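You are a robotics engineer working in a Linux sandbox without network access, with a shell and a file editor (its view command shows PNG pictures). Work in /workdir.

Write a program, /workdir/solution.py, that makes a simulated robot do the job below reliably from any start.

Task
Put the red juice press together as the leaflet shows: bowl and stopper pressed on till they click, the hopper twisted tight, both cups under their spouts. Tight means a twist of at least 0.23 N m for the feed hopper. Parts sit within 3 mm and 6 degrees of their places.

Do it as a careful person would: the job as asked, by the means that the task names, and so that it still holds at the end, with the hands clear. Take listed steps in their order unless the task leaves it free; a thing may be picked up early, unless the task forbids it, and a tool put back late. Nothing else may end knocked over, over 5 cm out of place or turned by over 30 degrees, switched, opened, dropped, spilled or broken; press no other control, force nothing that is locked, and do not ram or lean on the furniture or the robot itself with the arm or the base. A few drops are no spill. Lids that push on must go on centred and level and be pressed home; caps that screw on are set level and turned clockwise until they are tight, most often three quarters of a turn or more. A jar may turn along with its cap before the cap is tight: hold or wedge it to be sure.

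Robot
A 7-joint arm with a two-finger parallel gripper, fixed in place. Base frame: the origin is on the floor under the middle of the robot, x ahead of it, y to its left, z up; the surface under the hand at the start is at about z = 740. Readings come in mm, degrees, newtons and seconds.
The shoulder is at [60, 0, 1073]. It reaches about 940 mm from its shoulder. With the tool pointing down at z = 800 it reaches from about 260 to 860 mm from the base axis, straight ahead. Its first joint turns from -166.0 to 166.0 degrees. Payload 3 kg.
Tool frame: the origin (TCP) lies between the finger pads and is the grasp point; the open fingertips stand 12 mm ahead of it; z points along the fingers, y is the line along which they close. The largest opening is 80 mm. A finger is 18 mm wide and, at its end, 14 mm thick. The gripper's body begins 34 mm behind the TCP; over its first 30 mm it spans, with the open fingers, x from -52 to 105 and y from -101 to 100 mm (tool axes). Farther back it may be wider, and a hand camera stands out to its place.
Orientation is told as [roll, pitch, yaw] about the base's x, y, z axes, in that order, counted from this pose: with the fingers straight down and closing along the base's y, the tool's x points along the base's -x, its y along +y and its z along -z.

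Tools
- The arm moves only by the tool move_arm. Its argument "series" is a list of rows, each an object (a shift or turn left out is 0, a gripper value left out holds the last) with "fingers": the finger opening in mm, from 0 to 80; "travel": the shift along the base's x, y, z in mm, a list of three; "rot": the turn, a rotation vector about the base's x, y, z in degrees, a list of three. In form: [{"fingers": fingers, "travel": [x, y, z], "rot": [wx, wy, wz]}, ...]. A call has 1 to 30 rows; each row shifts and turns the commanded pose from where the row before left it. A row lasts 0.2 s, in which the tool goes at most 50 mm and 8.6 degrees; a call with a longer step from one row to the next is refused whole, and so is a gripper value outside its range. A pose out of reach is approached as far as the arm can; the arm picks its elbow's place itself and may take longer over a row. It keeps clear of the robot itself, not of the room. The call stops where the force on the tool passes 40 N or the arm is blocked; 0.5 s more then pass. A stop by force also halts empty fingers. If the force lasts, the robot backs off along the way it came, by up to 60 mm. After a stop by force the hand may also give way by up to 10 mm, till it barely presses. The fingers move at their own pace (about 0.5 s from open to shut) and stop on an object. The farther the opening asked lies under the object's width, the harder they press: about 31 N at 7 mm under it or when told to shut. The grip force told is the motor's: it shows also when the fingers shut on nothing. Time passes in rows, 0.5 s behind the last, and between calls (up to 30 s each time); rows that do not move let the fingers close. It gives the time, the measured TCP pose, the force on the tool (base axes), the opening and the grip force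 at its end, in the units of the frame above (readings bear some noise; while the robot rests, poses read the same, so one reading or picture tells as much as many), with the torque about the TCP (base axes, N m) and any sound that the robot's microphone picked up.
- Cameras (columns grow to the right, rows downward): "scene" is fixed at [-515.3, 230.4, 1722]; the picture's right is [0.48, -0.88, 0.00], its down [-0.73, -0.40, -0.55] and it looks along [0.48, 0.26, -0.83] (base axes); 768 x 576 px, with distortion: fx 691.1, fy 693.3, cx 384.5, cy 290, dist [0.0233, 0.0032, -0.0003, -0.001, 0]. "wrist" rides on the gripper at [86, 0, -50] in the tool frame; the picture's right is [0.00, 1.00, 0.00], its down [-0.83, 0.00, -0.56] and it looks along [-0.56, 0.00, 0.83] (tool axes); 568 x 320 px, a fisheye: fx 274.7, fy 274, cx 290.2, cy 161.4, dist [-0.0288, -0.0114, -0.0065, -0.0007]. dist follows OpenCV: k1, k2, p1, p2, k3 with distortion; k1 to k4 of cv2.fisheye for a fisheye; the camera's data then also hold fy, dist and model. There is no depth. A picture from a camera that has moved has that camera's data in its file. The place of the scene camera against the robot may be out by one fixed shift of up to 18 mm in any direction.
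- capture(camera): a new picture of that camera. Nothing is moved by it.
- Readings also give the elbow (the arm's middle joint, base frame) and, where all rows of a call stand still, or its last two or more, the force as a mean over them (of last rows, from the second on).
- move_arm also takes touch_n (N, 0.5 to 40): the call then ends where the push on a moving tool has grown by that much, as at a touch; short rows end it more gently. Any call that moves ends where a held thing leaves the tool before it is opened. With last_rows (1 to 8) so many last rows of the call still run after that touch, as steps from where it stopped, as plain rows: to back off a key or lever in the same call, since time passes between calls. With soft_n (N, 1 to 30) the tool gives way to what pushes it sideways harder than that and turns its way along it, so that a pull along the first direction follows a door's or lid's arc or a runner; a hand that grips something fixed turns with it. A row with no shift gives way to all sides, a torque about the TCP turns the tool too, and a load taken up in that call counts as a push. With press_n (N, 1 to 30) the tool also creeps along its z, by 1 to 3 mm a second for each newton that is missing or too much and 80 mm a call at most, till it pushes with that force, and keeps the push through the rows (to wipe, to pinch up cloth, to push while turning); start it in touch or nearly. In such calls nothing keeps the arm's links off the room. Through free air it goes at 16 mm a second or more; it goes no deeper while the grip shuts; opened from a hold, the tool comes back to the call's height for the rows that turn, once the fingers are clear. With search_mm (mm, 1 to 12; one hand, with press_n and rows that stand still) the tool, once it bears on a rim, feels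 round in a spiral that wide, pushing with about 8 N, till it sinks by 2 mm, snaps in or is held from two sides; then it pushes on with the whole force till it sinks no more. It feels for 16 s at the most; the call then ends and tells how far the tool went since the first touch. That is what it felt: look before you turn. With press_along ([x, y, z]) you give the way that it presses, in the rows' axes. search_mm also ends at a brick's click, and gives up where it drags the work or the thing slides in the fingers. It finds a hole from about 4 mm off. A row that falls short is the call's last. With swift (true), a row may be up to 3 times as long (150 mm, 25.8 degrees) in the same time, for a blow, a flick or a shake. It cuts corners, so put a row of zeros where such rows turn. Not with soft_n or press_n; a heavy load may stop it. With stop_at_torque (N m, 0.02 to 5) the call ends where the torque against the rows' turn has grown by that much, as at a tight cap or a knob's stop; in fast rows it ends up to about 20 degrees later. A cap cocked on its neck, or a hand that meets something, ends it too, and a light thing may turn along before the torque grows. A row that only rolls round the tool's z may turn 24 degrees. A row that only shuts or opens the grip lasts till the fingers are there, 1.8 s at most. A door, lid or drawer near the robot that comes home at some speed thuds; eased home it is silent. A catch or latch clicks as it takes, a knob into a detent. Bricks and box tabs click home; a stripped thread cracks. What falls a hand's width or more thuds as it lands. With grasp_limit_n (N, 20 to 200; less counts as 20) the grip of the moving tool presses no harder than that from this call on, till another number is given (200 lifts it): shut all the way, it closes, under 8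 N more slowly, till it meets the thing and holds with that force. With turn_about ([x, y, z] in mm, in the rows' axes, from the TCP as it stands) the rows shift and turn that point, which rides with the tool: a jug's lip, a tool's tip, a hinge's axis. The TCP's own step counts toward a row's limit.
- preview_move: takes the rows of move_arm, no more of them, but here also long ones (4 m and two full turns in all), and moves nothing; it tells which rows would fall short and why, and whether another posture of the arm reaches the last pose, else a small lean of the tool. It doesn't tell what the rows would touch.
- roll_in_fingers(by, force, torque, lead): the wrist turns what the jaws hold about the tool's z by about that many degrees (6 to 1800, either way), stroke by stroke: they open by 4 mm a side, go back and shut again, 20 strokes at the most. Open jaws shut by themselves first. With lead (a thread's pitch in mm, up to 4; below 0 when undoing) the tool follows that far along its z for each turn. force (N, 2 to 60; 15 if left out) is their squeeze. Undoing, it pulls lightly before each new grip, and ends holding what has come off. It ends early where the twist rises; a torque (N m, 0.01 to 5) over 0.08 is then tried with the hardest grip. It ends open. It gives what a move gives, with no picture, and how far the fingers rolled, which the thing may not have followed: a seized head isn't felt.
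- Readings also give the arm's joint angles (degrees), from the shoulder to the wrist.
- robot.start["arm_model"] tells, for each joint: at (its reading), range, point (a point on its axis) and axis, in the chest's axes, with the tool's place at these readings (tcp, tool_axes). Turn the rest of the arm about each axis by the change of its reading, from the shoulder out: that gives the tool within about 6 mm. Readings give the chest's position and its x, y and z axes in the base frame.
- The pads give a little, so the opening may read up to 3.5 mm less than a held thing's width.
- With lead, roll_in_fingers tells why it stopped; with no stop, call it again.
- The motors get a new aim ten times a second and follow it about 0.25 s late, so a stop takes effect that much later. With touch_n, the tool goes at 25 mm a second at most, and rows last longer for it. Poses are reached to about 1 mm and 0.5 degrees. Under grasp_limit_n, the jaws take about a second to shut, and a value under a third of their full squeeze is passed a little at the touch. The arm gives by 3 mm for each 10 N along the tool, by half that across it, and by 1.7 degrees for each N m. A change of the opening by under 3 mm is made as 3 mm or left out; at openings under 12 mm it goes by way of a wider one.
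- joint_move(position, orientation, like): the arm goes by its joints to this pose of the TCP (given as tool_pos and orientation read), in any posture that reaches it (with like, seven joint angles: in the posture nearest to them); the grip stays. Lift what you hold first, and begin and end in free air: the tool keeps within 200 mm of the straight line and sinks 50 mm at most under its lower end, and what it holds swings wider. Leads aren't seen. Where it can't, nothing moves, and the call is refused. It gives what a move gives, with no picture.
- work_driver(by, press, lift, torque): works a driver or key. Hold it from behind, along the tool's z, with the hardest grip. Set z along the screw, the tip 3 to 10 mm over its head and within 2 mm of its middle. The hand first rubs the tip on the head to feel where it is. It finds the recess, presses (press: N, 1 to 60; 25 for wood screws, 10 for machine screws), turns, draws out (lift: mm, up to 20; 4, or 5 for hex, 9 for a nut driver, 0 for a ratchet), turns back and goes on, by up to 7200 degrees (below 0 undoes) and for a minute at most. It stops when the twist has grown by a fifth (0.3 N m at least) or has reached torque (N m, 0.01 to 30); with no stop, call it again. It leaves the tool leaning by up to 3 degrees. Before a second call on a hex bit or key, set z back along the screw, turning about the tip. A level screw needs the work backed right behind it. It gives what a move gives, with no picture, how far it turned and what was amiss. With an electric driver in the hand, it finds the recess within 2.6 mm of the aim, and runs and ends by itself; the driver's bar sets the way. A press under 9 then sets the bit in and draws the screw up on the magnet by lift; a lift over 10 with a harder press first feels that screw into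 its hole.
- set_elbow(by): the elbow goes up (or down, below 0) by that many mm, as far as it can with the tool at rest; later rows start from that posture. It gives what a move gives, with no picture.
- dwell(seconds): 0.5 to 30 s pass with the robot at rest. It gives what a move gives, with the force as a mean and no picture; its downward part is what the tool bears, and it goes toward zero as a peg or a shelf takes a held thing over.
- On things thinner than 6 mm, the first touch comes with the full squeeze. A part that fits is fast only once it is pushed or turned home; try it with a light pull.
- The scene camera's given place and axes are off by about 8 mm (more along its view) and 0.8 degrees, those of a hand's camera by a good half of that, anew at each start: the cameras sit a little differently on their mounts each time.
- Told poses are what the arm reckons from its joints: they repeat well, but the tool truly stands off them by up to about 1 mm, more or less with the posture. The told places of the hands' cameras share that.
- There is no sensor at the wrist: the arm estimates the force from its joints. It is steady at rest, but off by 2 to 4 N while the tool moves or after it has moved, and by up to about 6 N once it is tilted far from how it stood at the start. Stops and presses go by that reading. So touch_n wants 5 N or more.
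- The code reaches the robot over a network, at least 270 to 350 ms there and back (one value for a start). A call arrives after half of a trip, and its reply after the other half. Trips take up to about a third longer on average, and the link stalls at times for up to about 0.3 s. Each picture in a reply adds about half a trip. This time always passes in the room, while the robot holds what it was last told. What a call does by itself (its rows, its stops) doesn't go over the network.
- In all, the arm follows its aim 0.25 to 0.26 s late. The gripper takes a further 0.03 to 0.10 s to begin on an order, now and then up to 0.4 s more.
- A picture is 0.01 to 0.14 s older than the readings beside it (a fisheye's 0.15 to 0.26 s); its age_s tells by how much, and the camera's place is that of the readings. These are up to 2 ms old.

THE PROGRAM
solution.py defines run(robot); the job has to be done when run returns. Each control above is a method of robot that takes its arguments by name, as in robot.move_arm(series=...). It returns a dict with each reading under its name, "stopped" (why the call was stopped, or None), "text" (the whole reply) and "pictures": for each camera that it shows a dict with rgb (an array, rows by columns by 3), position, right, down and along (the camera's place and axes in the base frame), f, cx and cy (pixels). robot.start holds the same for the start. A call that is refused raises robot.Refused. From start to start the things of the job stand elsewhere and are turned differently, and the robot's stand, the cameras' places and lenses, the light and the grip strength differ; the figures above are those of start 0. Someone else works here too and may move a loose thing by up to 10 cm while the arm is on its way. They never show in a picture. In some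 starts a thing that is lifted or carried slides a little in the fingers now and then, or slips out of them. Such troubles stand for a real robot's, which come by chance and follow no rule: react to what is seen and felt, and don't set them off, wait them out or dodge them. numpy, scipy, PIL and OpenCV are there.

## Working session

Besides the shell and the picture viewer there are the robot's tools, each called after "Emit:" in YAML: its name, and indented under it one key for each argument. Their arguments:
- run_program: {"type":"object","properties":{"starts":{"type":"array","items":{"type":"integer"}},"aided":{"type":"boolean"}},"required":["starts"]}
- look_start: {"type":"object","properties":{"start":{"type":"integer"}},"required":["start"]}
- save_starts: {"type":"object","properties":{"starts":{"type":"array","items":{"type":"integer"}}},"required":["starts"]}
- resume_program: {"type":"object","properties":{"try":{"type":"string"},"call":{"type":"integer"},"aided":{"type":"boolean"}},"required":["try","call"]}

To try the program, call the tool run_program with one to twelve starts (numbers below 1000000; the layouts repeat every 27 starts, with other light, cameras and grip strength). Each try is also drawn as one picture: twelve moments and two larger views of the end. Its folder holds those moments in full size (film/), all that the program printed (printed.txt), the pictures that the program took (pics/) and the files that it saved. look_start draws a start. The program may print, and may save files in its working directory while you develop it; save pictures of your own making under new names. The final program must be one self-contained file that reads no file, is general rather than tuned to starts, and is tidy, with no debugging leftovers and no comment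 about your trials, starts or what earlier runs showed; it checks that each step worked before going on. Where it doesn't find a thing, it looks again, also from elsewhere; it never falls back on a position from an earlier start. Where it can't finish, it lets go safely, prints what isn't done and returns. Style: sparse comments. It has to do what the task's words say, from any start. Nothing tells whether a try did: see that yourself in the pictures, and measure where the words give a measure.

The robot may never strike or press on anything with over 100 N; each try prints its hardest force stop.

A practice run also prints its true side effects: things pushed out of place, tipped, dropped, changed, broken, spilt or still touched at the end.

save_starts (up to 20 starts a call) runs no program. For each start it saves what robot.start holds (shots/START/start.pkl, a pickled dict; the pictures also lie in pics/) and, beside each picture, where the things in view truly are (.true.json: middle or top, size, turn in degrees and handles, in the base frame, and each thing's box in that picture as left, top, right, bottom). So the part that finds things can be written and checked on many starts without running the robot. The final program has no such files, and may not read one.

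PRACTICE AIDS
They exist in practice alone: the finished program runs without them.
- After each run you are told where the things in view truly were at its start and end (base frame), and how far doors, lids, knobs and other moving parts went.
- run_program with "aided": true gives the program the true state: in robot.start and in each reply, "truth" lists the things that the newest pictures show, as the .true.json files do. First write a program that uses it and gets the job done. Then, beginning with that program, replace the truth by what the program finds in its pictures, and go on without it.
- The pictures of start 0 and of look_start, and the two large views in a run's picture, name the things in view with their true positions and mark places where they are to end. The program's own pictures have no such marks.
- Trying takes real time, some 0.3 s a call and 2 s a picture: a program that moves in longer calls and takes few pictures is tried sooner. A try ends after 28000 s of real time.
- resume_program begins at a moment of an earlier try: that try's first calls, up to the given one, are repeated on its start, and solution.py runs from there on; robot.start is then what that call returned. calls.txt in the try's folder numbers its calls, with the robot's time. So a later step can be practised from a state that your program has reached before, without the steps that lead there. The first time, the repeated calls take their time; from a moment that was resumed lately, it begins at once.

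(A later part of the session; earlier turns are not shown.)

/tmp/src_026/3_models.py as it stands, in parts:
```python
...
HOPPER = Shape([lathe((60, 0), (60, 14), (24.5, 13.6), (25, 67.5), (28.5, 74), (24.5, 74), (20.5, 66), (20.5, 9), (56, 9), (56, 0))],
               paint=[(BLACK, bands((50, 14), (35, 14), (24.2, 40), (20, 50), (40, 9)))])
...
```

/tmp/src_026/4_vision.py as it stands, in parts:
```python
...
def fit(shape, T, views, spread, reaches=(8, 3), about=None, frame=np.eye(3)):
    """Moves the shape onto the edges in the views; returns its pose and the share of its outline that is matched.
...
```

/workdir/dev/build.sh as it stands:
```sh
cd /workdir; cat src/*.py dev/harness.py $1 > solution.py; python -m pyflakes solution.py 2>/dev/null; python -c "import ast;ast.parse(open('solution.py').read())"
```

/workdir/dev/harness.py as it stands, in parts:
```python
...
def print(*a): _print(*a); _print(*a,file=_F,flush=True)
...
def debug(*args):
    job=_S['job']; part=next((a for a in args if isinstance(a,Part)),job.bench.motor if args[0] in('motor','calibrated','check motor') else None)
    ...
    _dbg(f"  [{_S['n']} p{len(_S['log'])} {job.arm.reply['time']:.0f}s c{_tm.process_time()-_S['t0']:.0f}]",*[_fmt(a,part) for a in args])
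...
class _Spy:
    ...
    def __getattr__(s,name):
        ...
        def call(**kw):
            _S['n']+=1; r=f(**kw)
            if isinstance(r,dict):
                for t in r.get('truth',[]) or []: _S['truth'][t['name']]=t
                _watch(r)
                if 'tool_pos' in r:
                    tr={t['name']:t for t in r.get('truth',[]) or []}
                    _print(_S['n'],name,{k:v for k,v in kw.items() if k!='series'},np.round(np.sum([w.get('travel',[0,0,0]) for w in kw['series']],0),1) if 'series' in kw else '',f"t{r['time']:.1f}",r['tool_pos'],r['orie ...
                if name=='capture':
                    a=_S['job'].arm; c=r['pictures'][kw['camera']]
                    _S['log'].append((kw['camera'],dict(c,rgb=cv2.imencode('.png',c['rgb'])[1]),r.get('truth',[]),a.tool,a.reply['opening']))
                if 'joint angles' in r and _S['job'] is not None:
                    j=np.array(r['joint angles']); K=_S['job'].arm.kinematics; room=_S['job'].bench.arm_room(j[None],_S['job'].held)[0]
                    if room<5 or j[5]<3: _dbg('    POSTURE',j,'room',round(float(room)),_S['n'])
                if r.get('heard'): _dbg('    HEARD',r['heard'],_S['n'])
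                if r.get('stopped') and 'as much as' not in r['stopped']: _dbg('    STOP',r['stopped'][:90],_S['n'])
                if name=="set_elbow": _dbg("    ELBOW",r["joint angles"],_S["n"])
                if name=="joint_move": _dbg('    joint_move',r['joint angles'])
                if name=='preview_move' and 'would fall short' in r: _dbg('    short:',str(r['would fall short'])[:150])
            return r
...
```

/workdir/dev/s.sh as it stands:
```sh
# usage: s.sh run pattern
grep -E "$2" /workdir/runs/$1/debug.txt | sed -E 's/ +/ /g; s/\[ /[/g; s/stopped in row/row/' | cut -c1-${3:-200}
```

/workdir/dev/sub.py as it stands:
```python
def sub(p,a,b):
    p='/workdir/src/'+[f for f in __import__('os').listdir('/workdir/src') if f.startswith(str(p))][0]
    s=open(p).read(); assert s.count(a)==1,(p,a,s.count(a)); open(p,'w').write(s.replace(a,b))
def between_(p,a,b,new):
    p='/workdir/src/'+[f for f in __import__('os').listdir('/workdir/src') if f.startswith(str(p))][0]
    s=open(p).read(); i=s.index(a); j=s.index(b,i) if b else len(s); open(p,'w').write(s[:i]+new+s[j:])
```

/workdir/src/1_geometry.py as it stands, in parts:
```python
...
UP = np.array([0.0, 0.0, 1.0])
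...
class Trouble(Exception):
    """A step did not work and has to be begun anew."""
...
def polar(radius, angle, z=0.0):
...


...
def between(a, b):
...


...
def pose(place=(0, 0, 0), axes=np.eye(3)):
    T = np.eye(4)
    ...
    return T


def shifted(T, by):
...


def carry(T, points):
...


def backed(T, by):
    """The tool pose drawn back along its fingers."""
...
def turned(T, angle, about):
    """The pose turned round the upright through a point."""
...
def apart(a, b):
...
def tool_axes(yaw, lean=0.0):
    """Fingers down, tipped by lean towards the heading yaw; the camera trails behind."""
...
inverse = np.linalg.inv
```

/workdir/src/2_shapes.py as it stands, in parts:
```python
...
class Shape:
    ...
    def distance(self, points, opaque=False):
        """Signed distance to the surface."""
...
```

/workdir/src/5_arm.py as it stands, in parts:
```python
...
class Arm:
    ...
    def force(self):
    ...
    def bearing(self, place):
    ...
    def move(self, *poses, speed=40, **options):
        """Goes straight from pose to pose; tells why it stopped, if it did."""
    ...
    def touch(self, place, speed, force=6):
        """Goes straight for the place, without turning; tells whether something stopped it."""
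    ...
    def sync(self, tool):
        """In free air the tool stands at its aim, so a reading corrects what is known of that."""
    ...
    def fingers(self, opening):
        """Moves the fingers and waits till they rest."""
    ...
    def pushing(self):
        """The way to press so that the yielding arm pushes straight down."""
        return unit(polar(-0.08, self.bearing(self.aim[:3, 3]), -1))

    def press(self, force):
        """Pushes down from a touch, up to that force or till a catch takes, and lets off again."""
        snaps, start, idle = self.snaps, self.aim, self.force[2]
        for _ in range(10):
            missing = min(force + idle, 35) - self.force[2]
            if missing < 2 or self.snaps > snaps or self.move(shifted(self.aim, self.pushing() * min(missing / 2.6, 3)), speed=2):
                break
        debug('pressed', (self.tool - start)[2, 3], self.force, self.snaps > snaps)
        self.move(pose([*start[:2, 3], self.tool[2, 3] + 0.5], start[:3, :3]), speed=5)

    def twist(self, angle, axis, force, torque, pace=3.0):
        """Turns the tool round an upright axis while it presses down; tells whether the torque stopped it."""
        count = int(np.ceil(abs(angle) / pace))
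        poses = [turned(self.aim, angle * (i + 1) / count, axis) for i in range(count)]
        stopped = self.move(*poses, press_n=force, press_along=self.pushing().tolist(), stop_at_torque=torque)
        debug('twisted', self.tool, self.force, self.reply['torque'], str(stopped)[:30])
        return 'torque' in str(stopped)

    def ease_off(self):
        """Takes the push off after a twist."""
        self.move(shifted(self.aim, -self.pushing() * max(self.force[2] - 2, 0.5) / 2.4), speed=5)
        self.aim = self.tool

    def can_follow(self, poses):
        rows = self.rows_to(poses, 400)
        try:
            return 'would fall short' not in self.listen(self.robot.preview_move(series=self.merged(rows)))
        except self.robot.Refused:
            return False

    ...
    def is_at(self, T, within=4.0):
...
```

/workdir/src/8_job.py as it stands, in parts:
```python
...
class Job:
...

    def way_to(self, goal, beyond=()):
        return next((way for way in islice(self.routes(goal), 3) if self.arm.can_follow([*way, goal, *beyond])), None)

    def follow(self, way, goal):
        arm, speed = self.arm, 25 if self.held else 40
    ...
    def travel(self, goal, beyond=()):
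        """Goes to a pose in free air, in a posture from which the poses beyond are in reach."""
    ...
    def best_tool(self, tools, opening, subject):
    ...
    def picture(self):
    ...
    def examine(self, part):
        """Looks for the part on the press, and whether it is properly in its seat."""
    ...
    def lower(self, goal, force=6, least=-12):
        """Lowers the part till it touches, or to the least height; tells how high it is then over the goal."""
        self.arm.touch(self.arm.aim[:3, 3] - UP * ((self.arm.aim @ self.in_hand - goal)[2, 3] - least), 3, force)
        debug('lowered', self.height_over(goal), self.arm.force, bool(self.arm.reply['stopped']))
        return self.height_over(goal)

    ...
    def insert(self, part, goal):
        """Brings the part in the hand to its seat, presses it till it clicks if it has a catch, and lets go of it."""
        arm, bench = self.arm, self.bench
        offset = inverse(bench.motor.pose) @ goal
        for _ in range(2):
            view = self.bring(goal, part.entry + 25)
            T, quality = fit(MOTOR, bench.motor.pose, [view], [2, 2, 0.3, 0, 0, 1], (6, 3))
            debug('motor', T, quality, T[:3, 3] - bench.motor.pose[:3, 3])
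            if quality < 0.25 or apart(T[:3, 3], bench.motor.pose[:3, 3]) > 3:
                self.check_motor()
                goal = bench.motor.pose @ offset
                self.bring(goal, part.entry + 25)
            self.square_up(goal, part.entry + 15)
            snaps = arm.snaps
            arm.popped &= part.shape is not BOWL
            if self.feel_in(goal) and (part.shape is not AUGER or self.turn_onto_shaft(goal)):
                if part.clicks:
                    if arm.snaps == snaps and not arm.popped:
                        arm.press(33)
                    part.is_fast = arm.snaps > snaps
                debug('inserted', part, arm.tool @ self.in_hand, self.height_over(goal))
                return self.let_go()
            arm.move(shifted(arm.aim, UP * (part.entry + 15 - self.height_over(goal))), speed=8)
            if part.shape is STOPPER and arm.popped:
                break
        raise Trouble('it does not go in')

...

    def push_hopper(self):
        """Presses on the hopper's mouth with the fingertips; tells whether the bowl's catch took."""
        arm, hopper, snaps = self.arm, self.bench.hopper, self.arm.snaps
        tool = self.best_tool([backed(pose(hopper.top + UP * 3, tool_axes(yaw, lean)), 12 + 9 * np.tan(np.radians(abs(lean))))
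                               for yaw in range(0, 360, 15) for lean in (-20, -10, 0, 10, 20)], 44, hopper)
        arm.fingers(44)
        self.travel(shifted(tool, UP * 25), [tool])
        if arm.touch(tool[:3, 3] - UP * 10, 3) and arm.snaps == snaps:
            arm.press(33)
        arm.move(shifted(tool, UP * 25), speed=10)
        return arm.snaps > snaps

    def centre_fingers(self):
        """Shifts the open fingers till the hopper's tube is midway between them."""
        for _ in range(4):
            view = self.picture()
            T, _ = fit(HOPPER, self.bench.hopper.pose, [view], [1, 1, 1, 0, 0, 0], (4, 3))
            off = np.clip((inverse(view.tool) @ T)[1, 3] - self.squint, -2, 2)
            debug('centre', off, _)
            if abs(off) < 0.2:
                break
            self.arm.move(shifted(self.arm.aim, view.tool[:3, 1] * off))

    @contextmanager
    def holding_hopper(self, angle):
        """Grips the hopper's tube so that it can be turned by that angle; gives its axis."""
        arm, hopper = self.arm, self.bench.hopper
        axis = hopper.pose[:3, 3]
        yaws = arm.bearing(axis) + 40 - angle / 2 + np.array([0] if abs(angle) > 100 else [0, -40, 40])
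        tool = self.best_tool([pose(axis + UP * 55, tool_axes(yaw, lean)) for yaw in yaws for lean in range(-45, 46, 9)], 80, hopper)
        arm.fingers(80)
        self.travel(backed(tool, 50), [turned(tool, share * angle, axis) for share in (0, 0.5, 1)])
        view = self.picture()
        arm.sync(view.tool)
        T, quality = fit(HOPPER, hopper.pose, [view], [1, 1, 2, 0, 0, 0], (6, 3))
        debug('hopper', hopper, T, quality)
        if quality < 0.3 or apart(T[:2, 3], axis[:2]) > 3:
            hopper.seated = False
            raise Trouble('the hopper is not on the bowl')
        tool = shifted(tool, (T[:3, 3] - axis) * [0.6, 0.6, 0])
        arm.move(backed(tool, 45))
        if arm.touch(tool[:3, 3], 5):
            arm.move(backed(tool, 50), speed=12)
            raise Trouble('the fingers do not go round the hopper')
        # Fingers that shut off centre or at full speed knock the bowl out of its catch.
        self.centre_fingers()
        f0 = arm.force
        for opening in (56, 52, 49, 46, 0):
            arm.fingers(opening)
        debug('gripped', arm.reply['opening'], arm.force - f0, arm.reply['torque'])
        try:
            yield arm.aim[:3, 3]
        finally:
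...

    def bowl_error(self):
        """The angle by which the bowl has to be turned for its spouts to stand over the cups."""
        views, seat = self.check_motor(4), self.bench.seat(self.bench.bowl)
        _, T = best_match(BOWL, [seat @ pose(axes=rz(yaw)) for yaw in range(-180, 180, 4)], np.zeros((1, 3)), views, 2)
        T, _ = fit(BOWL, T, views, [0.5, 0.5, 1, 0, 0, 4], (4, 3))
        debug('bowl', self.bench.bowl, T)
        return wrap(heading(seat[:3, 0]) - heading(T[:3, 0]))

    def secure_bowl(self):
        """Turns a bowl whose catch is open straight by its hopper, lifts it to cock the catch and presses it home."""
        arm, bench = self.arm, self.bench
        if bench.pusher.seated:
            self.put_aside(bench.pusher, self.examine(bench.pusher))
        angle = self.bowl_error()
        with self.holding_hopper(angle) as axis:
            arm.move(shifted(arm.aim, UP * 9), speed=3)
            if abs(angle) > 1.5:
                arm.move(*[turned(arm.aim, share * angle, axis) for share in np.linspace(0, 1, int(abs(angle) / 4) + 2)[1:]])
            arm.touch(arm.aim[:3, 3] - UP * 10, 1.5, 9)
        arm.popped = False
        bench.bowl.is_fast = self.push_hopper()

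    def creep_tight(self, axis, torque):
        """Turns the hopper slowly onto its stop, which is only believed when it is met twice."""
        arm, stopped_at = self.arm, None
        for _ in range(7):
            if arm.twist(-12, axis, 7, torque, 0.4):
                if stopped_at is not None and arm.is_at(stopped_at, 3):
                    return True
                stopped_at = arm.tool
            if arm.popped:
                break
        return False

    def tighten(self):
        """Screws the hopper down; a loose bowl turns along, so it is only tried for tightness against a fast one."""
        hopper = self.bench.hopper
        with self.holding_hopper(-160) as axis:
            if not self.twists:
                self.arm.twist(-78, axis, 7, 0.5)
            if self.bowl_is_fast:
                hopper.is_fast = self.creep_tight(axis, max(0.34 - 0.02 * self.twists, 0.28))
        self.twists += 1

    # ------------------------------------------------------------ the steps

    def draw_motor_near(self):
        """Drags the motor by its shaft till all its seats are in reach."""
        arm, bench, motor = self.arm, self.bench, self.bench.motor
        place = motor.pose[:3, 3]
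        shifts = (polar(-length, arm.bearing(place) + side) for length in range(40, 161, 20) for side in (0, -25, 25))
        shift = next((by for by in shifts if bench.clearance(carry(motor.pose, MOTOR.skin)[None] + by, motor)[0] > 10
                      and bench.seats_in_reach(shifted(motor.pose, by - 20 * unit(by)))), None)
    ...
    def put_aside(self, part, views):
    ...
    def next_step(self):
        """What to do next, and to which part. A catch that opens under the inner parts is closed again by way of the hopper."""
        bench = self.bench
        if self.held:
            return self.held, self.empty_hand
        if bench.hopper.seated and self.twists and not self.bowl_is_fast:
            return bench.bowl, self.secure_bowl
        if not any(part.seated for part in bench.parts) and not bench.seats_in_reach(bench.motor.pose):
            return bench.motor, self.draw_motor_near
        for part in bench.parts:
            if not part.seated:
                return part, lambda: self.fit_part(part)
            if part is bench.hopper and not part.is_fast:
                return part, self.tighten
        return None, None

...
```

```bash
cd /workdir; python - <<'E'
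exec(open('/workdir/dev/sub.py').read())
between_(5,'    def press(self, force):','    def twist(','''    def bear_down(self, force):
        """Pushes down from a touch, up to that force or till a catch takes."""
        snaps, idle = self.snaps, self.force[2]
        for _ in range(10):
            missing = min(force + idle, 35) - self.force[2]
            if missing < 2 or self.snaps > snaps or self.move(shifted(self.aim, self.pushing() * min(missing / 2.6, 3)), speed=2):
                break
        debug('pressed', self.tool[2, 3], self.force, self.snaps > snaps)

    def press_home(self):
        start = self.aim
        self.bear_down(33)
        self.move(pose([*start[:2, 3], self.tool[2, 3] + 0.5], start[:3, :3]), speed=5)

    def pull_up(self, height):
        goal = self.tool[2, 3] + height
        for _ in range(10):
            if self.tool[2, 3] > goal or self.move(shifted(self.aim, -2 * self.pushing()), speed=1):
                break

''')
sub(8,'''                        arm.press(33)
                    part''','''                        arm.press_home()
                    part''')
sub(8,'''            arm.press(33)
        arm.move(shifted(tool, UP * 25), speed=10)''','''            arm.press_home()
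        arm.move(shifted(tool, UP * 25), speed=10)''')
sub(8,'''        if arm.touch(tool[:3, 3] - UP * 10, 3) and arm.snaps == snaps:''','''        if arm.touch(tool[:3, 3] - UP * 10, 2) and arm.snaps == snaps:''')
sub(8,'''        self.arm.touch(self.arm.aim[:3, 3] - UP * ((self.arm.aim @ self.in_hand - goal)[2, 3] - least), 3, force)
''','''        place = self.arm.aim[:3, 3] - UP * ((self.arm.aim @ self.in_hand - goal)[2, 3] - least)
        self.arm.touch(place, 1 if self.held.clicks else 3, force)
''')
between_(8,'    def centre_fingers','    def bowl_error','''    def centre_fingers(self):
        """Shifts the open fingers till the hopper's tube is midway between them."""
        for _ in range(3):
            view = self.picture()
            T, _ = fit(HOPPER, self.bench.hopper.pose, [view], [1, 1, 1, 0, 0, 0], (4, 3))
            off = carry(inverse(view.tool) @ T, UP * 50)[1] - self.squint
            debug('centre', off, _)
            if abs(off) < 0.4:
                break
            self.arm.move(shifted(self.arm.aim, view.tool[:3, 1] * np.clip(0.8 * off, -1.5, 1.5)))

    @contextmanager
    def holding_hopper(self, angle):
        """Grips the hopper's tube so that it can be turned by that angle; gives its axis."""
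        arm, hopper = self.arm, self.bench.hopper
        axis = hopper.pose[:3, 3]
        yaws = arm.bearing(axis) + 40 - angle / 2 + np.array([0] if abs(angle) > 100 else [0, -40, 40])
        tool = self.best_tool([pose(axis + UP * 55, tool_axes(yaw, lean)) for yaw in yaws for lean in range(-45, 46, 9)], 80, hopper)
        arm.fingers(80)
        self.travel(backed(tool, 50), [turned(tool, share * angle, axis) for share in (0, 0.5, 1)])
        view = self.picture()
        arm.sync(view.tool)
        T, quality = fit(HOPPER, hopper.pose, [view], [1, 1, 2, 0, 0, 0], (6, 3))
        debug('hopper', hopper, T, quality, between(tool[:3, 2], -UP))
        if quality < 0.3 or apart(T[:2, 3], axis[:2]) > 3:
            hopper.seated = False
            raise Trouble('the hopper is not on the bowl')
        tool = shifted(tool, (T[:3, 3] - axis) * [0.6, 0.6, 0])
        arm.move(backed(tool, 45))
        if arm.touch(tool[:3, 3], 5):
            arm.move(backed(tool, 50), speed=12)
            raise Trouble('the fingers do not go round the hopper')
        # A slight push from the side pops the bowl's catch, so the palm holds it down while the fingers shut.
        self.centre_fingers()
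        axis = arm.aim[:3, 3]
        if arm.touch(axis - UP * 20, 2):
            arm.bear_down(18)
        f0 = arm.force
        for opening in (57, 54, 51, 48, 0):
            arm.fingers(opening)
        debug('gripped', arm.reply['opening'], arm.force - f0, arm.reply['torque'], arm.tool[:3, 3] - hopper.pose[:3, 3])
        try:
            yield axis
        finally:
            arm.fingers(80)
            arm.ease_off()
            arm.move(backed(arm.aim, 60), speed=12)

''')
between_(8,'    def secure_bowl','    def creep_tight','''    def secure_bowl(self):
        """Closes the bowl's catch anew. It is cocked by a lift on the hopper's thread, and takes only under a loose hopper."""
        arm, bench = self.arm, self.bench
        if bench.pusher.seated:
            self.put_aside(bench.pusher, self.examine(bench.pusher))
        if self.twists:
            with self.holding_hopper(96) as axis:
                arm.twist(96, axis, 29, 2, 2)
        angle = self.bowl_error()
        bench.hopper.is_fast, self.twists = False, int(abs(angle) > 60)
        with self.holding_hopper(angle) as axis:
            arm.twist(-40, axis, 5, 0.5)
            arm.pull_up(4)
            arm.move(*[turned(arm.aim, share * (angle - 1), axis) for share in np.linspace(0, 1, int(abs(angle) / 4) + 2)[1:]])
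            arm.touch(arm.aim[:3, 3] + arm.pushing() * 20, 1, 9)
            arm.twist(46, axis, 3, 0.5)
        arm.popped = False
        bench.bowl.is_fast = self.push_hopper()

''')
between_(8,'    def tighten','    # ------------------------------------------------------------ the steps','''    def tighten(self):
        with self.holding_hopper(-160) as axis:
            if self.bowl_is_fast:
                self.twists += 1
                if self.twists == 1:
                    self.arm.twist(-78, axis, 10, 0.5)
                self.bench.hopper.is_fast = self.creep_tight(axis, max(0.36 - 0.02 * self.twists, 0.28))

''')
sub(8,'''            if arm.twist(-12, axis, 7, torque, 0.4):
                if stopped_at is not None and arm.is_at(stopped_at, 3):
                    return True
                stopped_at = arm.tool
            if arm.popped:
                break
''','''            if not arm.popped and arm.twist(-12, axis, 10, torque, 0.4):
                if stopped_at is not None and arm.is_at(stopped_at, 3):
                    return True
                stopped_at = arm.tool
''')
sub(8,'bench.hopper.seated and self.twists and not','bench.hopper.seated and not')
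E
grep -n "^  \[" runs/042_start62/debug.txt | sed -E 's/ +/ /g' | awk -F'[][]' '{split($2,a," "); if (a[1]>530 && a[1]<600) print}' | cut -c1-110 | grep -E "verify|plan|lowered|bowl|hopper"
```

```text
207: [536 p118 994s c103] verify stopper <[458.7 488.9 856.7] [-0. 0.1 50. ] err[-0.3 -0. -1.3] tilt 0/0> 0.49
211: [546 p121 1008s c104] verify pusher <[444.5 567.9 928.4] [-0.2 0. 50.1] err[ 0.5 -0. -0.6] tilt 0/0> 0.18
212: [546 p121 1008s c105] plan 73 0.00 0.00 <[ 444.9 567.6 1004.8] [38.8 0. -0. ]> <[214.3 609.6 825. ] [-0. 
219: [563 p124 1041s c106] lowered -0.10 [-0.5 2.3 0.8] True
221: [577 p128 1060s c108] bowl bowl <[444.9 567.9 838.1] [ 0. -0. 49.7] err[ 0.3 0.8 -1.9] tilt 0/0 yaw -0.3>
222: [582 p129 1071s c109] hopper hopper <[444.6 567. 912.6] [ 0. -0. 50.] err[ 0.6 -0. -0.4] tilt 0/0> 0.70
```

```bash
cd /workdir; python dev/mkresume.py 042_start62 "bowl bowl" 0; cat >> dev/resume.py <<'E'
_s2=Job.survey
def _survey2(self):
    _s2(self); self.arm.popped=True; self.twists=1; self.squint=-0.2
Job.survey=_survey2
E
sh dev/build.sh dev/resume.py
```

```text
  [577 p128 1060s c108] bowl bowl <[444.9 567.9 838.1] [ 0.  -0.  49.7] err[ 0.3  0.8 -1.9] tilt 0/0
```

Emit:
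resume_program:
  try: "042_start62"
  call: 577
  aided: true

```text
start 62: the program ran to its end; ended at 1432 s after 212 calls; force stops 0; side effects: none; picture: runs/057_start62/film.png
truly, at the start (base frame, mm): juicer motor middle [465.0, 550.0, 804.0], turned 50.0 degrees; juice cup middle [81.0, 583.0, 781.0], turned -29.0 degrees; pulp cup middle [384.0, 284.0, 780.0], turned 52.0 degrees; wiper cage middle [48.0, 764.0, 782.0], turned 159.0 degrees; strainer basket middle [672.0, 217.0, 785.0], turned -135.0 degrees; auger middle [555.0, 361.0, 784.0], turned 172.0 degrees; pusher middle [638.0, 414.0, 788.0], turned -46.0 degrees; juicing bowl middle [303.0, 779.0, 789.0], turned -156.0 degrees; feed hopper middle [763.0, 356.0, 785.0], turned 91.0 degrees; spout stopper middle [214.0, 609.0, 759.0], turned 55.0 degrees; teal draining board middle [199.0, 725.0, 744.0], turned -42.0 degrees
truly, at the end (base frame, mm): juicer motor middle [465.0, 550.0, 804.0], turned 50.0 degrees; juice cup middle [464.0, 463.0, 788.0], turned -132.0 degrees; pulp cup middle [552.0, 567.0, 788.0], turned 16.0 degrees; pusher middle [445.0, 567.0, 968.0], turned -154.0 degrees; juicing bowl middle [454.0, 560.0, 879.0], turned 50.0 degrees; feed hopper middle [445.0, 567.0, 949.0], turned 38.0 degrees; spout stopper middle [459.0, 489.0, 868.0], turned -118.0 degrees; white draining board middle [628.0, 294.0, 744.0], turned -46.0 degrees; juicer leaflet middle [498.0, 920.0, 873.0], turned -37.0 degrees
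bowl: the hopper is not on the bowl
The juice press is assembled.
```

```bash
cd /workdir; sh dev/s.sh 057_start62 "centre|gripped|HEARD|twisted|STOP|pressed|bowl|hopper" 150 | head -90
```

```text
 [6 p1 1072s c0] hopper hopper <[444.3 567.4 912.6] [0. -0. 50.] err[0.3 0.4 -0.4] tilt 0/0> 0.72 0.00
 [9 p2 1076s c0] centre 0.91 0.72
 [11 p3 1078s c0] centre 0.20 0.73
 [17 p3 1088s c0] pressed 952.20 [0.7 0.6 17.7] False
 [23 p3 1096s c0] gripped 48.40 [-0.2 0.2 0.5] [-0.21, 0.12, -0.06] [0.38 0.57 40.47]
 HEARD snap 25
 [25 p3 1107s c0] twisted <[444.6 567.8 954.7] [142.9 0.3 0.3]> [-3.7 -3.3 30.7] [-0.31, 0.8, -0.42] None
 [41 p7 1131s c2] bowl bowl <[445.2 567.7 837.8] [0. -0. 50.7] err[-0.2 0.7 -0.2] tilt 0/0 yaw -0.3>
 [46 p8 1140s c2] hopper hopper <[446.3 567.3 911.4] [0. -0. 50.] err[-6.7 -7.7 -6.6] tilt 0/8> 0.15 0.00
bowl: the hopper is not on the bowl
 [55 p11 1154s c3] on press hopper <[446.4 568.1 912.7] [-0.5 0. 50. ] err[-6.7 -6.6 -5.3] tilt 1/8> 0.18 0.05
 [55 p11 1154s c3] on press hopper <[449.6 571.4 917.6] [-2.5 8.1 50.1] err[0.5 -0.1 -0.8] tilt 8/8> 0.71 0.42
 [55 p11 1154s c3] verify hopper <[449.6 571.4 917.6] [-2.5 8.1 50.1] err[0.5 -0.1 -0.8] tilt 8/8> 0.42 False
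 [60 p12 1164s c4] before grasp hopper <[449.1 571.3 918.2] [-2.5 8.1 50.1] err[0. -0.2 -0.2] tilt 8/8> 0.77 0.31 [-0.51 -0.13 0.6 ]
 [60 p12 1164s c4] grasp hopper <[449.4 571.4 917.7] [-2.4 8.1 50. ] err[0.4 -0.1 -0.7] tilt 8/8>
 [64 p12 1171s c4] gripped 48.60 [-0.7 2.7 1.1]
 [65 p13 1171s c4] as seen hopper <[449.1 571.1 918.3] [-2.6 8.4 50.1] err[0.2 -0.2 -0.1] tilt 9/8> 0.71 [0.58 0.2 -0.21]
 [70 p14 1180s c5] inspect hopper <[445.7 567.1 947.5] [-0. 0.2 -151.7] err[0.8 -0. -0.5] tilt 0/0> 0.70 0.74 [-0.24 -0.14 -0.01]
 [72 p14 1185s c5] inserted hopper <[444.5 567. 917.5] [-0.1 0.1 -151.7] err[-0.4 0. -0.5] tilt 0/0> 5.96
 [84 p17 1201s c6] on press hopper <[444.9 567.6 913.8] [0.1 0. 50. ] err[-0.1 0.6 -1.2] tilt 0/0> 0.70 0.57
 [84 p17 1201s c6] on press hopper <[444.9 567.6 913.8] [0.1 -0. 50. ] err[-0.1 0.6 -1.2] tilt 0/0> 0.70 0.40
 [84 p17 1201s c6] verify hopper <[444.9 567.6 913.8] [0.1 0. 50. ] err[-0.1 0.6 -1.2] tilt 0/0> 0.57 True
 [96 p21 1218s c7] bowl bowl <[445.1 567.4 837.5] [-0. -0. 50.7] err[-0.4 0.5 -0.5] tilt 0/0 yaw -0.3>
 [101 p22 1228s c7] hopper hopper <[444.9 566.9 914.6] [-0. -0. 50.] err[-0.1 -0.1 -0.4] tilt 0/0> 0.71 0.00
 [104 p23 1232s c7] centre -0.19 0.70
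 [110 p23 1242s c7] pressed 954.60 [-2.7 -1.3 18.5] False
 [117 p23 1252s c7] gripped 48.80 [2.2 0.6 -0.6] [-0.23, 0.48, 0.01] [-0.1 0.1 43.2]
 [118 p23 1256s c7] twisted <[444.9 567.6 953.2] [56.4 0.3 -0.3]> [0.2 2.8 5.8] [0.06, 0.03, 0.04] None
 HEARD pop 125
 [129 p23 1277s c8] twisted <[444.6 566.9 955.7] [100.8 0. -0. ]> [-0.1 2.8 1.4] [-0.26, 0.26, -0.06] None
 HEARD snap 142
 [142 p23 1298s c8] pressed 1001.10 [0.6 1.8 18. ] True
 [148 p24 1308s c8] hopper hopper <[445.6 567.1 914.8] [-0. -0. 50.] err[0.6 0.1 -0.2] tilt 0/0> 0.70 0.00
 [151 p25 1313s c8] centre 0.16 0.66
 [157 p25 1322s c8] pressed 954.70 [0.1 1.3 17.7] False
 [164 p25 1330s c8] gripped 48.00 [-0.1 -0.4 0.5] [-0.57, 0.37, 0.05] [0.3 -0. 43.3]
 [165 p25 1336s c8] twisted <[444.8 566.7 952.5] [97.9 0.1 -0.1]> [-1.3 -0.2 10.1] [-0.3, 0.32, -0.04] None
 [166 p25 1344s c8] twisted <[444.7 566.7 952.1] [86.3 0.1 -0.1]> [-0.8 1.2 9.9] [-0.51, 0.32, 0.14] None
 [167 p25 1351s c8] twisted <[444.5 566.8 951.6] [74.3 0.1 -0.1]> [-0.7 -0.4 9.5] [-0.34, 0.31, 0.21] None
 STOP row 12: the torque grew by the amount asked; the commanded pose is now the meas 168
 [168 p25 1354s c8] twisted <[444.5 566.8 951.5] [71. 0.2 -0.2]> [0.2 1.1 0.1] [-0.11, 0.19, -0.02] row 12: the torque 
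 STOP row 4: the torque grew by the amount asked; the commanded pose is now the measu 169
 [169 p25 1356s c8] twisted <[444.5 566.8 951.5] [71. 0.2 -0.2]> [0.1 0.9 0.2] [-0.07, 0.18, -0.03] row 4: the torque g
 [191 p29 1392s c11] gripped 27.00 [-1.1 1.5 -0.5]
```

```bash
cd /workdir; cat > dev/tr.sh <<'E'
# usage: tr.sh run from to
awk -v a=$2 -v b=$3 '$1>=a && $1<=b' /workdir/runs/$1/trace.txt | sed -E 's/ +/ /g; s/move_arm//; s/\.0([],])/\1/g; s/, /,/g; s/.press_along[^]]*\]//; s/ (g bowl|hopper) / /g; s/ ?topper .*\/[0-9]+//' | cut -c1-${4:-220}
E
sh dev/tr.sh 057_start62 23 34
```

```text
23  {} [0 0 0] t1095.6 [445.2,568.2,952.1] [-0.1,-0.2,47.5] F [0.5,0.8,18.2] [-0.21,0.12,-0.06] o 48.4 [453,560,880] 50.0/0 [445,568,949] -118.0/0 
24  {'press_n': 29,,'stop_at_torque': 2} [ 0.9 -0.1 0. ] t1102.5 [444.7,568.4,953.2] [-0.1,-0.5,107.2] F [-3.2,-1.9,30.4] [-0.01,0.67,-0.24] o 48.4 [454,561,879] 51.0/0 [445,568,950] -58.0/0 
25  {'press_n': 29,,'stop_at_torque': 2} [0.4 0.4 0. ] t1107.1 [444.6,567.8,954.7] [-0.1,-0.4,142.9] F [-3.7,-3.3,30.7] [-0.31,0.8,-0.42] o 48.4 [454,560,879] 51.0/0 [445,568,952] -23.0/0 snap
26  {} [0 0 0] t1109.7 [444.6,567.7,954.7] [-0.1,-0.4,142.9] F [0.1,1.2,-0.9] [-0.16,0.21,-0.08] o 80.0 [454,560,879] 51.0/0 [445,567,952] -23.0/0 
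27  {} [0. 0. 0.2] t1110.8 [444.6,567.8,954.7] [-0.1,-0.3,143.3] F [0.3,-0.9,26.8] [-0.27,0.74,-0.16] o 80.0 [454,560,879] 51.0/0 [445,568,952] -23.0/0 
28  {} [ 0.2 -0.3 60. ] t1112.7 [443.1,565.9,995.6] [0,0.3,143.5] F [0.5,1.6,-2.6] [-0.27,0.31,-0.11] o 80.0 [454,560,879] 51.0/0 [444,567,952] -22.0/0 
30  {} [46.3 68.4 28.7] t1116.5 [490.3,634.1,1025.1] [0.3,0.7,-123.8] F [-0.9,0.9,-0.5] [-0.15,0.14,-0.1] o 80.0 [454,560,879] 51.0/0 [453,575,955] -20.0/8 
31  {'touch_n': 8} [ 0.8 1.9 -6.7] t1117.7 [490.8,636.2,1017.9] [-0.1,-0.3,-124] F [0,1.3,1] [-0.3,0.18,-0.01] o 80.0 [454,560,879] 51.0/0 [453,575,955] -20.0/8 
34  {} [ 22.2 -114.8 0.2] t1122.2 [513,521.2,1018.4] [-0.3,-0.2,145.5] F [0.6,2.3,-0.2] [-0.26,0.44,-0.13] o 80.0 [454,560,879] 51.0/0 [453,575,955] -20.0/8 
```

```bash
cd /workdir; sh dev/tr.sh 057_start62 117 129 200; sh dev/tr.sh 057_start62 164 172 200
```

```text
117  {} [0 0 0] t1252.0 [444.7,567.4,954.6] [-0.2,-0.5,96.1] F [-0.5,-0.7,17.9] [-0.23,0.48,0.01] o 48.8 [454,560,879] 51.0/0 [445,567,952] 138.0/0 
118  {'press_n': 5,,'stop_at_torque': 0.5} [-0.4 0.5 0. ] t1255.7 [444.9,567.6,953.2] [-0.1,-0.4,56.4] F [0.2,2.8,5.8] [0.06,0.03,0.04] o 48.8 [454,560,879] 51.0/0 [445,567,950] 98.0/0 
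119  {} [0.1 0.1 2. ] t1257.0 [444.9,567.6,953.2] [-0.1,-0.3,56.3] F [0.8,4,2.7] [0.1,-0.03,0.03] o 48.8 [454,560,879] 51.0/0 [445,567,950] 98.0/0 
120  {} [0.1 0.1 2. ] t1258.3 [444.9,567.5,953.2] [-0.1,-0.3,56.4] F [1.7,5.2,-0.5] [0.1,-0.04,0.02] o 48.8 [454,560,879] 51.0/0 [445,567,950] 98.0/0 
121  {} [0.1 0.1 2. ] t1259.7 [444.9,567.5,953.3] [0,-0.2,56.3] F [2.2,3,-3.7] [0.18,-0.04,0.04] o 48.8 [454,560,879] 51.0/0 [445,567,950] 98.0/0 
122  {} [0.1 0.1 2. ] t1261.0 [444.9,567.5,953.3] [0,-0.1,56.3] F [2.9,4.3,-7.4] [0.19,-0.03,0.04] o 48.8 [454,560,879] 51.0/0 [445,567,950] 98.0/0 
123  {} [0.1 0.1 2. ] t1262.3 [444.9,567.5,953.3] [0,-0.1,56.4] F [3.7,5.6,-10.6] [0.21,-0.04,0.04] o 48.8 [454,560,879] 51.0/0 [445,567,950] 98.0/0 
124  {} [0.1 0.1 2. ] t1263.5 [444.9,567.5,953.3] [0,0,56.4] F [2.4,5.2,-13.8] [0.25,-0.04,0.03] o 48.8 [454,560,879] 51.0/0 [445,567,950] 98.0/0 
125  {} [0.1 0.1 2. ] t1264.8 [444.7,567.6,953.7] [0,0.1,56.4] F [-2.1,-2.2,-2.4] [-0.36,0.22,-0.01] o 48.8 [454,560,880] 51.0/0 [445,567,951] 98.0/0 pop
126  {} [0.1 0.1 2. ] t1266.1 [444.3,568.3,963.5] [0.1,0.3,56.3] F [1.2,1,-7.8] [-0.04,0.42,-0.04] o 48.8 [453,561,890] 51.0/0 [444,568,961] 98.0/0 
127  {} [0. 0. 0.] t1267.2 [444.5,568.3,963.4] [0.1,0.4,54.8] F [0.7,0.6,-7] [0,0.33,-0.02] o 48.8 [453,561,890] 49.0/0 [444,568,960] 97.0/0 
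128  {'touch_n': 9} [ -0.9 -1.3 -19.9] t1271.6 [444.8,567.6,954.6] [0,0.2,54.8] F [0.1,0.7,-0.3] [0.05,0.23,0.07] o 48.8 [453,559,881] 49.0/0 [444,567,951] 97.0/0 
129  {'press_n': 3,,'stop_at_torque': 0.5} [-0.3 -0.4 0. ] t1276.9 [444.6,566.9,955.7] [0,0,100.8] F [-0.1,2.8,1.4] [-0.26,0.26,-0.06] o 48.8 [453,560,880] 50.0/0 [445,567,953] 143.0/0 
164  {} [0 0 0] t1330.2 [445.1,567.3,954.7] [-0.1,0,175.7] F [0,0.9,18.2] [-0.57,0.37,0.05] o 48.0 [454,560,879] 50.0/0 [445,567,952] 143.0/0 
165  {'press_n': 10,,'stop_at_torque': 0.5} [-0.3 1.1 0. ] t1336.3 [444.8,566.7,952.5] [-0.1,-0.1,97.9] F [-1.3,-0.2,10.1] [-0.3,0.32,-0.04] o 48.0 [454,560,879] 50.0/0 [445,567,950] 65.0/0 
166  {'press_n': 10,,'stop_at_torque': 0.33999999999999997} [0.1 0.2 0. ] t1344.0 [444.7,566.7,952.1] [-0.1,-0.1,86.3] F [-0.8,1.2,9.9] [-0.51,0.32,0.14] o 48.0 [454,560,879] 50.0/0 [445,567,949] 53.0
167  {'press_n': 10,,'stop_at_torque': 0.33999999999999997} [0.1 0.1 0. ] t1350.9 [444.5,566.8,951.6] [-0.1,-0.1,74.3] F [-0.7,-0.4,9.5] [-0.34,0.31,0.21] o 48.0 [454,560,879] 50.0/0 [445,567,949] 41.
168  {'press_n': 10,,'stop_at_torque': 0.33999999999999997} [0.1 0.1 0. ] t1354.2 [444.5,566.8,951.5] [-0.1,-0.2,71] F [0.2,1.1,0.1] [-0.11,0.19,-0.02] o 48.0 [454,560,879] 50.0/0 [445,567,949] 38.0/0
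169  {'press_n': 10,,'stop_at_torque': 0.33999999999999997} [-0.1 0.2 0. ] t1355.7 [444.5,566.8,951.5] [-0.1,-0.2,71] F [0.1,0.9,0.2] [-0.07,0.18,-0.03] o 48.0 [454,560,879] 50.0/0 [445,567,949] 38.0/
170  {} [0 0 0] t1356.9 [444.5,566.8,951.5] [-0.1,-0.2,71] F [-0.1,0.7,-0.3] [-0.1,0.19,-0.08] o 80.0 [454,560,879] 50.0/0 [445,567,949] 38.0/0 
171  {} [0. 0. 0.2] t1358.0 [444.5,566.8,951.5] [-0.1,-0.2,71] F [0,0.9,-0.4] [-0.11,0.18,-0.07] o 80.0 [454,560,879] 50.0/0 [445,567,949] 38.0/0 
172  {} [-0.2 -0.2 60. ] t1359.9 [444.7,566.6,1011.3] [-0.1,-0.2,71] F [0.6,0.6,-2.1] [-0.06,0.26,-0.15] o 80.0 [454,560,879] 50.0/0 [445,567,949] 38.0/0 
```

```bash
cd /workdir; python - <<'E'
exec(open('/workdir/dev/sub.py').read())
between_(8,'    def push_hopper','    def centre_fingers','')
between_(8,'    def secure_bowl','    def creep_tight','''    def secure_bowl(self):
        """Closes the bowl's catch anew: a lift by the hopper's thread cocks it, and it takes as the thread lets go."""
        arm, bench = self.arm, self.bench
        if bench.pusher.seated:
            self.put_aside(bench.pusher, self.examine(bench.pusher))
        angle, back = np.clip(self.bowl_error(), -60, 60), 110 if self.twists else 50
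        bench.bowl.is_fast = bench.hopper.is_fast = False
        with self.holding_hopper(angle + back) as axis:
            if not self.twists:
                arm.twist(-40, axis, 5, 0.5)
            arm.pull_up(4)
            arm.move(*[turned(arm.aim, share * angle, axis) for share in np.linspace(0, 1, int(abs(angle) / 4) + 2)[1:]])
            arm.touch(arm.aim[:3, 3] + arm.pushing() * 25, 1, 9)
            arm.popped, snaps = False, arm.snaps
            arm.bear_down(27)
            arm.twist(back, axis, 29, 2, 2)
        # Where no snap came, the thread may not be as was thought, so the other way is tried next.
        self.twists = int(arm.snaps == snaps and not self.twists)
        bench.bowl.is_fast = arm.snaps > snaps and abs(self.bowl_error()) < 4

''')
sub(8,'''            arm.fingers(80)
            arm.ease_off()
            arm.move(backed(arm.aim, 60), speed=12)
''','''            arm.ease_off()
            arm.fingers(80)
            arm.move(backed(arm.aim, 65), speed=12)
''')
sub(8,'''    def way_to(self, goal, beyond=()):
''','''    def way_to(self, goal, beyond=()):
        if not self.arm.is_at(self.arm.aim, 2):
            self.arm.sync(self.arm.tool)
''')
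between_(5,'    def ease_off','    def can_follow','''    def ease_off(self):
        """Takes the push off after a twist."""
        for _ in range(4):
            if self.force[2] > 4:
                self.move(shifted(self.aim, -self.pushing() * (self.force[2] - 1) / 2.4), speed=5)
        self.aim = self.tool

''')
between_(5,'    def bear_down','    def pull_up','''    def bear_down(self, force):
        """Pushes down from a touch, up to that force or till a catch takes."""
        snaps, idle = self.snaps, self.force[2]
        for _ in range(12):
            missing = min(force + idle, 35) - self.force[2]
            if missing < 2 or self.snaps > snaps or self.move(shifted(self.aim, self.pushing() * min(missing / 2.6, 3)), speed=2):
                break
        debug('pressed', self.tool[2, 3], self.force, self.snaps > snaps, self.force @ polar(1, self.bearing(self.aim[:3, 3])), self.distance(self.aim[:3, 3]))

    def press_home(self):
        start = self.aim
        self.bear_down(33)
        self.move(pose([*start[:2, 3], self.tool[2, 3] + 0.5], start[:3, :3]), speed=5)

''')
sub(5,'polar(-0.08,','polar(-0.13,')
sub(5,'''        for _ in range(10):
            if self.tool[2, 3] > goal''','''        for _ in range(14):
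            if self.tool[2, 3] > goal''')
E
tail -3 runs/056_start61/calls.txt; python dev/mkresume.py 042_start61 "verify hopper" 0; cat >> dev/resume.py <<'E'
_s2=Job.survey
def _survey2(self):
    _s2(self); self.arm.popped=True; self.twists=0; self.squint=0.16; self.arm.move(shifted(self.arm.aim,UP*60))
Job.survey=_survey2
E
sh dev/build.sh dev/resume.py
```

```text
375 675.3 s move_arm
376 676.8 s move_arm
377 678.6 s move_arm
  [330 p78 606s c72] verify hopper <[ 37.  581.6 913.7] [-0.1 -0.1 -6.4] err[-1.  -0.3 -1.3] tilt 0/
```

Emit:
resume_program:
  try: "056_start61"
  call: 377
  aided: true

```text
start 61: the program ran to its end; ended at 1045 s after 219 calls; force stops 0; side effects: none; picture: runs/058_start61/film.png
truly, at the start (base frame, mm): juicer motor middle [35.0, 555.0, 804.0], turned -7.0 degrees; juice cup middle [-264.0, 353.0, 784.0], turned -86.0 degrees; pulp cup middle [371.0, 363.0, 784.0], turned -33.0 degrees; wiper cage middle [-380.0, 421.0, 782.0], turned 57.0 degrees; strainer basket middle [506.0, 457.0, 782.0], turned -2.0 degrees; auger middle [380.0, 446.0, 784.0], turned -94.0 degrees; pusher middle [253.0, 572.0, 788.0], turned -80.0 degrees; juicing bowl middle [-344.0, 628.0, 789.0], turned 19.0 degrees; feed hopper middle [473.0, 630.0, 785.0], turned 119.0 degrees; spout stopper middle [-178.0, 457.0, 759.0], turned -66.0 degrees; white draining board middle [345.0, 527.0, 744.0], turned -1.0 degrees; teal draining board middle [-275.0, 515.0, 744.0], turned 1.0 degrees
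truly, at the end (base frame, mm): juicer motor middle [35.0, 555.0, 804.0], turned -7.0 degrees; juice cup middle [-39.0, 508.0, 788.0], turned 81.0 degrees; pulp cup middle [96.0, 493.0, 788.0], turned 98.0 degrees; pusher middle [38.0, 581.0, 968.0], turned -65.0 degrees; juicing bowl middle [36.0, 570.0, 879.0], turned -8.0 degrees; feed hopper middle [38.0, 582.0, 949.0], turned 118.0 degrees; spout stopper middle [-21.0, 527.0, 868.0], turned 101.0 degrees; white draining board middle [345.0, 527.0, 744.0], turned -1.0 degrees
stopper: the arm was stopped on its way
stopper: the arm was stopped on its way
stopper: the arm was stopped on its way
stopper: the arm was stopped on its way
stopper: the arm was stopped on its way
stopper: the arm was stopped on its way
stopper: the arm was stopped on its way
stopper: the arm was stopped on its way
stopper: the arm was stopped on its way
stopper: the arm was stopped on its way
stopper: the arm was stopped on its way
stopper: the arm was stopped on its way
stopper: the arm was stopped on its way
stopper: the arm was stopped on its way
stopper: the arm was stopped on its way
stopper: the arm was stopped on its way
The juice press is assembled.
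```

```bash
cd /workdir; sh dev/s.sh 058_start61 "centre|gripped|HEARD|twisted|STOP|pressed|bowl|hopper|lowered|POSTURE|ELBOW" 170 | head -48
```

```text
 [14 p4 697s c2] bowl bowl <[37.4 580.9 837.2] [-0. -0. -6.7] err[-0.8 -0. -0.8] tilt 0/0 yaw 0.3>
 [19 p5 706s c2] hopper hopper <[37.2 581. 913.7] [-0. -0. -6.4] err[-0.8 0. -0.3] tilt 0/0> 0.65 0.00
 [22 p6 711s c2] centre -0.30 0.72
 [27 p6 720s c2] pressed 953.90 [-1.1 -2.4 17.4] False -2.35 580.29
 [34 p6 729s c2] gripped 48.40 [-0.2 0.8 -0.4] [-0.15, -0.07, 0.0] [0.24 -0.12 42.47]
 [35 p6 733s c2] twisted <[36.4 580.9 952.9] [66.9 0.3 -0.2]> [2.1 0.8 5. ] [0.02, 0.17, 0.06] None
 [49 p6 752s c2] pressed 952.70 [1.1 -0.4 24.6] False -0.44 579.85
 HEARD snap 50
 [50 p6 758s c2] twisted <[36.9 581.9 954.1] [116.5 0.5 0.3]> [-3.3 0.9 27.9] [-0.44, 0.03, -0.45] None
 [66 p10 782s c4] bowl bowl <[36.9 581.4 836.8] [-0. -0. -7.7] err[-0.6 0.5 -1.2] tilt 0/0 yaw 0.3>
 [71 p11 790s c4] hopper hopper <[37.8 581.5 914.1] [-0. -0. -6.4] err[-0.2 0.5 -0.9] tilt 0/0> 0.68 0.00
 [74 p12 794s c4] centre -0.27 0.65
 [79 p12 803s c4] pressed 954.20 [-0.2 -1. 19.3] False -0.99 580.49
 [84 p12 809s c4] gripped 48.00 [-1.3 3.1 -0.6] [-0.46, -0.06, -0.03] [0.67 0.32 42.89]
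 [85 p12 815s c4] twisted <[37.2 580.9 952.2] [134.3 0.1 0.1]> [2.5 -4.2 11.1] [-0.24, -0.1, 0.11] None
 [86 p12 823s c4] twisted <[37. 580.9 951.8] [122.7 0.2 0.1]> [3.2 -4.3 9.3] [-0.02, 0.09, 0.13] None
 [87 p12 831s c4] twisted <[37. 581.1 951.3] [111. 0.2 -0. ]> [2.6 -4.5 9.2] [-0.01, 0.05, 0.35] None
 STOP row 13: the torque grew by the amount asked; the commanded pose is now the meas 88
 [88 p12 834s c4] twisted <[36.9 581.3 951.1] [106.8 0.4 0. ]> [0.3 1.2 0.2] [-0.09, -0.02, 0.13] row 13: the torque 
 STOP row 4: the torque grew by the amount asked; the commanded pose is now the measu 89
 [89 p12 836s c4] twisted <[37. 581.3 951.1] [106.8 0.4 0. ]> [0.3 1.4 0. ] [-0.06, -0.06, 0.16] row 4: the torque g
 [111 p16 879s c7] gripped 26.70 [-0.2 2. -0.4]
 [120 p18 898s c8] lowered -0.79 [-1.3 1.8 0.4] True
 STOP row 21: the arm was blocked (arm near the robot's body); the commanded pose is 140
 STOP row 2: the arm was blocked (arm near the robot's body); the commanded pose is n 142
 STOP row 2: the arm was blocked (arm near the robot's body); the commanded pose is n 144
 STOP row 2: the arm was blocked (arm near the robot's body); the commanded pose is n 146
 STOP row 2: the arm was blocked (arm near the robot's body); the commanded pose is n 148
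 STOP row 2: the arm was blocked (arm near the robot's body); the commanded pose is n 150
 STOP row 2: the arm was blocked (arm near the robot's body); the commanded pose is n 152
 STOP row 2: the arm was blocked (arm near the robot's body); the commanded pose is n 154
 STOP row 2: the arm was blocked (arm near the robot's body); the commanded pose is n 156
 STOP row 2: the arm was blocked (arm near the robot's body); the commanded pose is n 158
 STOP row 2: the arm was blocked (arm near the robot's body); the commanded pose is n 160
 STOP row 2: the arm was blocked (arm near the robot's body); the commanded pose is n 162
 STOP row 2: the arm was blocked (arm near the robot's body); the commanded pose is n 164
 STOP row 2: the arm was blocked (arm near the robot's body); the commanded pose is n 166
 STOP row 2: the arm was blocked (arm near the robot's body); the commanded pose is n 168
 STOP row 2: the arm was blocked (arm near the robot's body); the commanded pose is n 170
 [188 p27 987s c16] gripped 17.10 [-0.5 1.7 -1.5]
 [197 p29 1010s c16] lowered 4.99 [-2.5 1.8 2.1] True
 [198 p29 1013s c16] lowered 4.90 [-3.2 1.6 2. ] True
 [200 p29 1017s c16] lowered 5.80 [-2.6 2. 1.3] True
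 [202 p29 1023s c16] lowered 0.60 [-1.7 3.1 0.8] True
 HEARD snap 205
 [205 p29 1027s c16] pressed 878.20 [-1.9 3.9 15.1] True 4.15 530.81
```

```bash
cd /workdir; sh dev/tr.sh 058_start61 122 144 130;  sh dev/tr.sh 058_start61 170 178 130; sh dev/s.sh 058_start61 "stopper|STOP" 330 | sed -n '3,5p;19,24p'
```

```text
122  {} [-0.1 0. 45. ] t901.5 [36.9,581,1048.1] [0,0,-6.5] F [0.4,3.3,-1.9] [-0.29,0.07,-0.04] o 46.8 [36,570,879] -8.0/0 [38,582,
124  {} [-48.7 -1.9 -6.4] t903.4 [-11.3,579,1041.9] [0.1,-0.1,2.4] F [-0.5,1.5,-1.7] [-0.1,-0.19,-0.03] o 46.8 [36,570,879] -8.0/0
127  {} [ 51.7 -81.3 -16.2] t907.8 [39.1,497.9,1025.2] [-0.2,-14,92.2] F [-1,2.1,0.1] [-0.13,-0.11,-0.07] o 46.8 [36,570,879] -8.0
130  {} [45.9 85.3 16.5] t912.1 [85.5,583.1,1041.4] [0.2,-0.1,-177.6] F [-3.1,0.5,-1.3] [-0.14,-0.36,0.02] o 46.8 [36,570,879] -8.
133  {} [ 0. 0. 55.] t915.3 [85.8,582.8,1097] [0.1,0,-177.9] F [-1.1,1.4,0.1] [-0.13,-0.1,-0.02] o 46.8 [36,570,879] -8.0/0 [38,58
134  {} [-291.4 -72.7 -225.3] t919.2 [-205.7,510.7,871.9] [-0.2,-14.1,-62.8] F [-0.1,2.5,0] [-0.23,0.01,0.01] o 46.8 [36,570,879] 
137  {} [ 56.4 -39.5 11.1] t923.6 [-149.7,471.5,882.4] [-0.2,0.1,-152.7] F [-1.4,2.5,-0.8] [-0.26,-0.22,-0.03] o 46.8 [36,570,879]
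140  {} [-56.5 -29.7 0.2] t929.7 [-193.3,449.6,882.5] [-0.1,0,67.9] F [-1.3,0.8,0] [-0.02,-0.1,0.06] o 46.8 [36,570,879] -8.0/0 [3
142  {} [-12.8 -8.1 0.3] t931.5 [-194,448.5,882.5] [-0.1,0,64.6] F [-0.9,0.7,1.5] [-0.1,-0.19,0.04] o 46.8 [36,570,879] -8.0/0 [38
144  {} [-12.1 -7. 0.3] t933.3 [-194.4,448.2,882.5] [-0.1,0,62.3] F [-1.6,1.6,-0.6] [-0.24,-0.17,-0.08] o 46.8 [36,570,879] -8.0/0
170  {} [-4.9 -2.4 0.3] t956.0 [-201.7,443.5,882.2] [-0.1,0,36.4] F [-0.1,1.4,-1.1] [-0.23,0.08,-0.07] o 46.8 [36,570,879] -8.0/0 
172  {} [-4.4 -2. 0.6] t957.8 [-206,441.3,883] [-0.2,-0.1,27.7] F [-0.8,1.8,-1.1] [-0.27,-0.15,0.06] o 46.8 [36,570,879] -8.0/0 [3
175  {} [56.6 29.6 -0.1] t964.8 [-149.5,471.5,883] [0.1,0.2,-152.4] F [-1.2,-0.7,-0.5] [-0.01,-0.26,-0.07] o 46.8 [36,570,879] -8.
178  {} [-56.5 39.2 -11.5] t969.3 [-206.1,510.1,871] [0.1,-14.1,-62.1] F [-1.9,2.4,-0.9] [-0.21,-0.15,-0.01] o 46.8 [36,570,879] -
 STOP row 21: the arm was blocked (arm near the robot's body); the commanded pose is 140
stopper: the arm was stopped on its way
 STOP row 2: the arm was blocked (arm near the robot's body); the commanded pose is n 142
 STOP row 2: the arm was blocked (arm near the robot's body); the commanded pose is n 156
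stopper: the arm was stopped on its way
 STOP row 2: the arm was blocked (arm near the robot's body); the commanded pose is n 158
stopper: the arm was stopped on its way
 STOP row 2: the arm was blocked (arm near the robot's body); the commanded pose is n 160
stopper: the arm was stopped on its way
```

```bash
cd /workdir; sed -i "s|'o',r\['opening'\],|'o',r['opening'],'J',np.round(r['joint angles']).astype(int).tolist(),|" dev/harness.py; head -2 runs/058_start61/calls.txt; cat > solution.py <<'E'
def run(robot):
    print(robot.start['text'])
    for yaw in (-8,-8,-8,-8):
        r=robot.move_arm(series=[{'rot':[0,0,yaw]}]); print(r['joint angles'],r['elbow'],r['orientation'],r['stopped'])
    r=robot.preview_move(series=[{'rot':[0,0,-30]}]); print(r['text'])
E
```

```text
1 0.2 s capture
2 1.1 s preview_move
```

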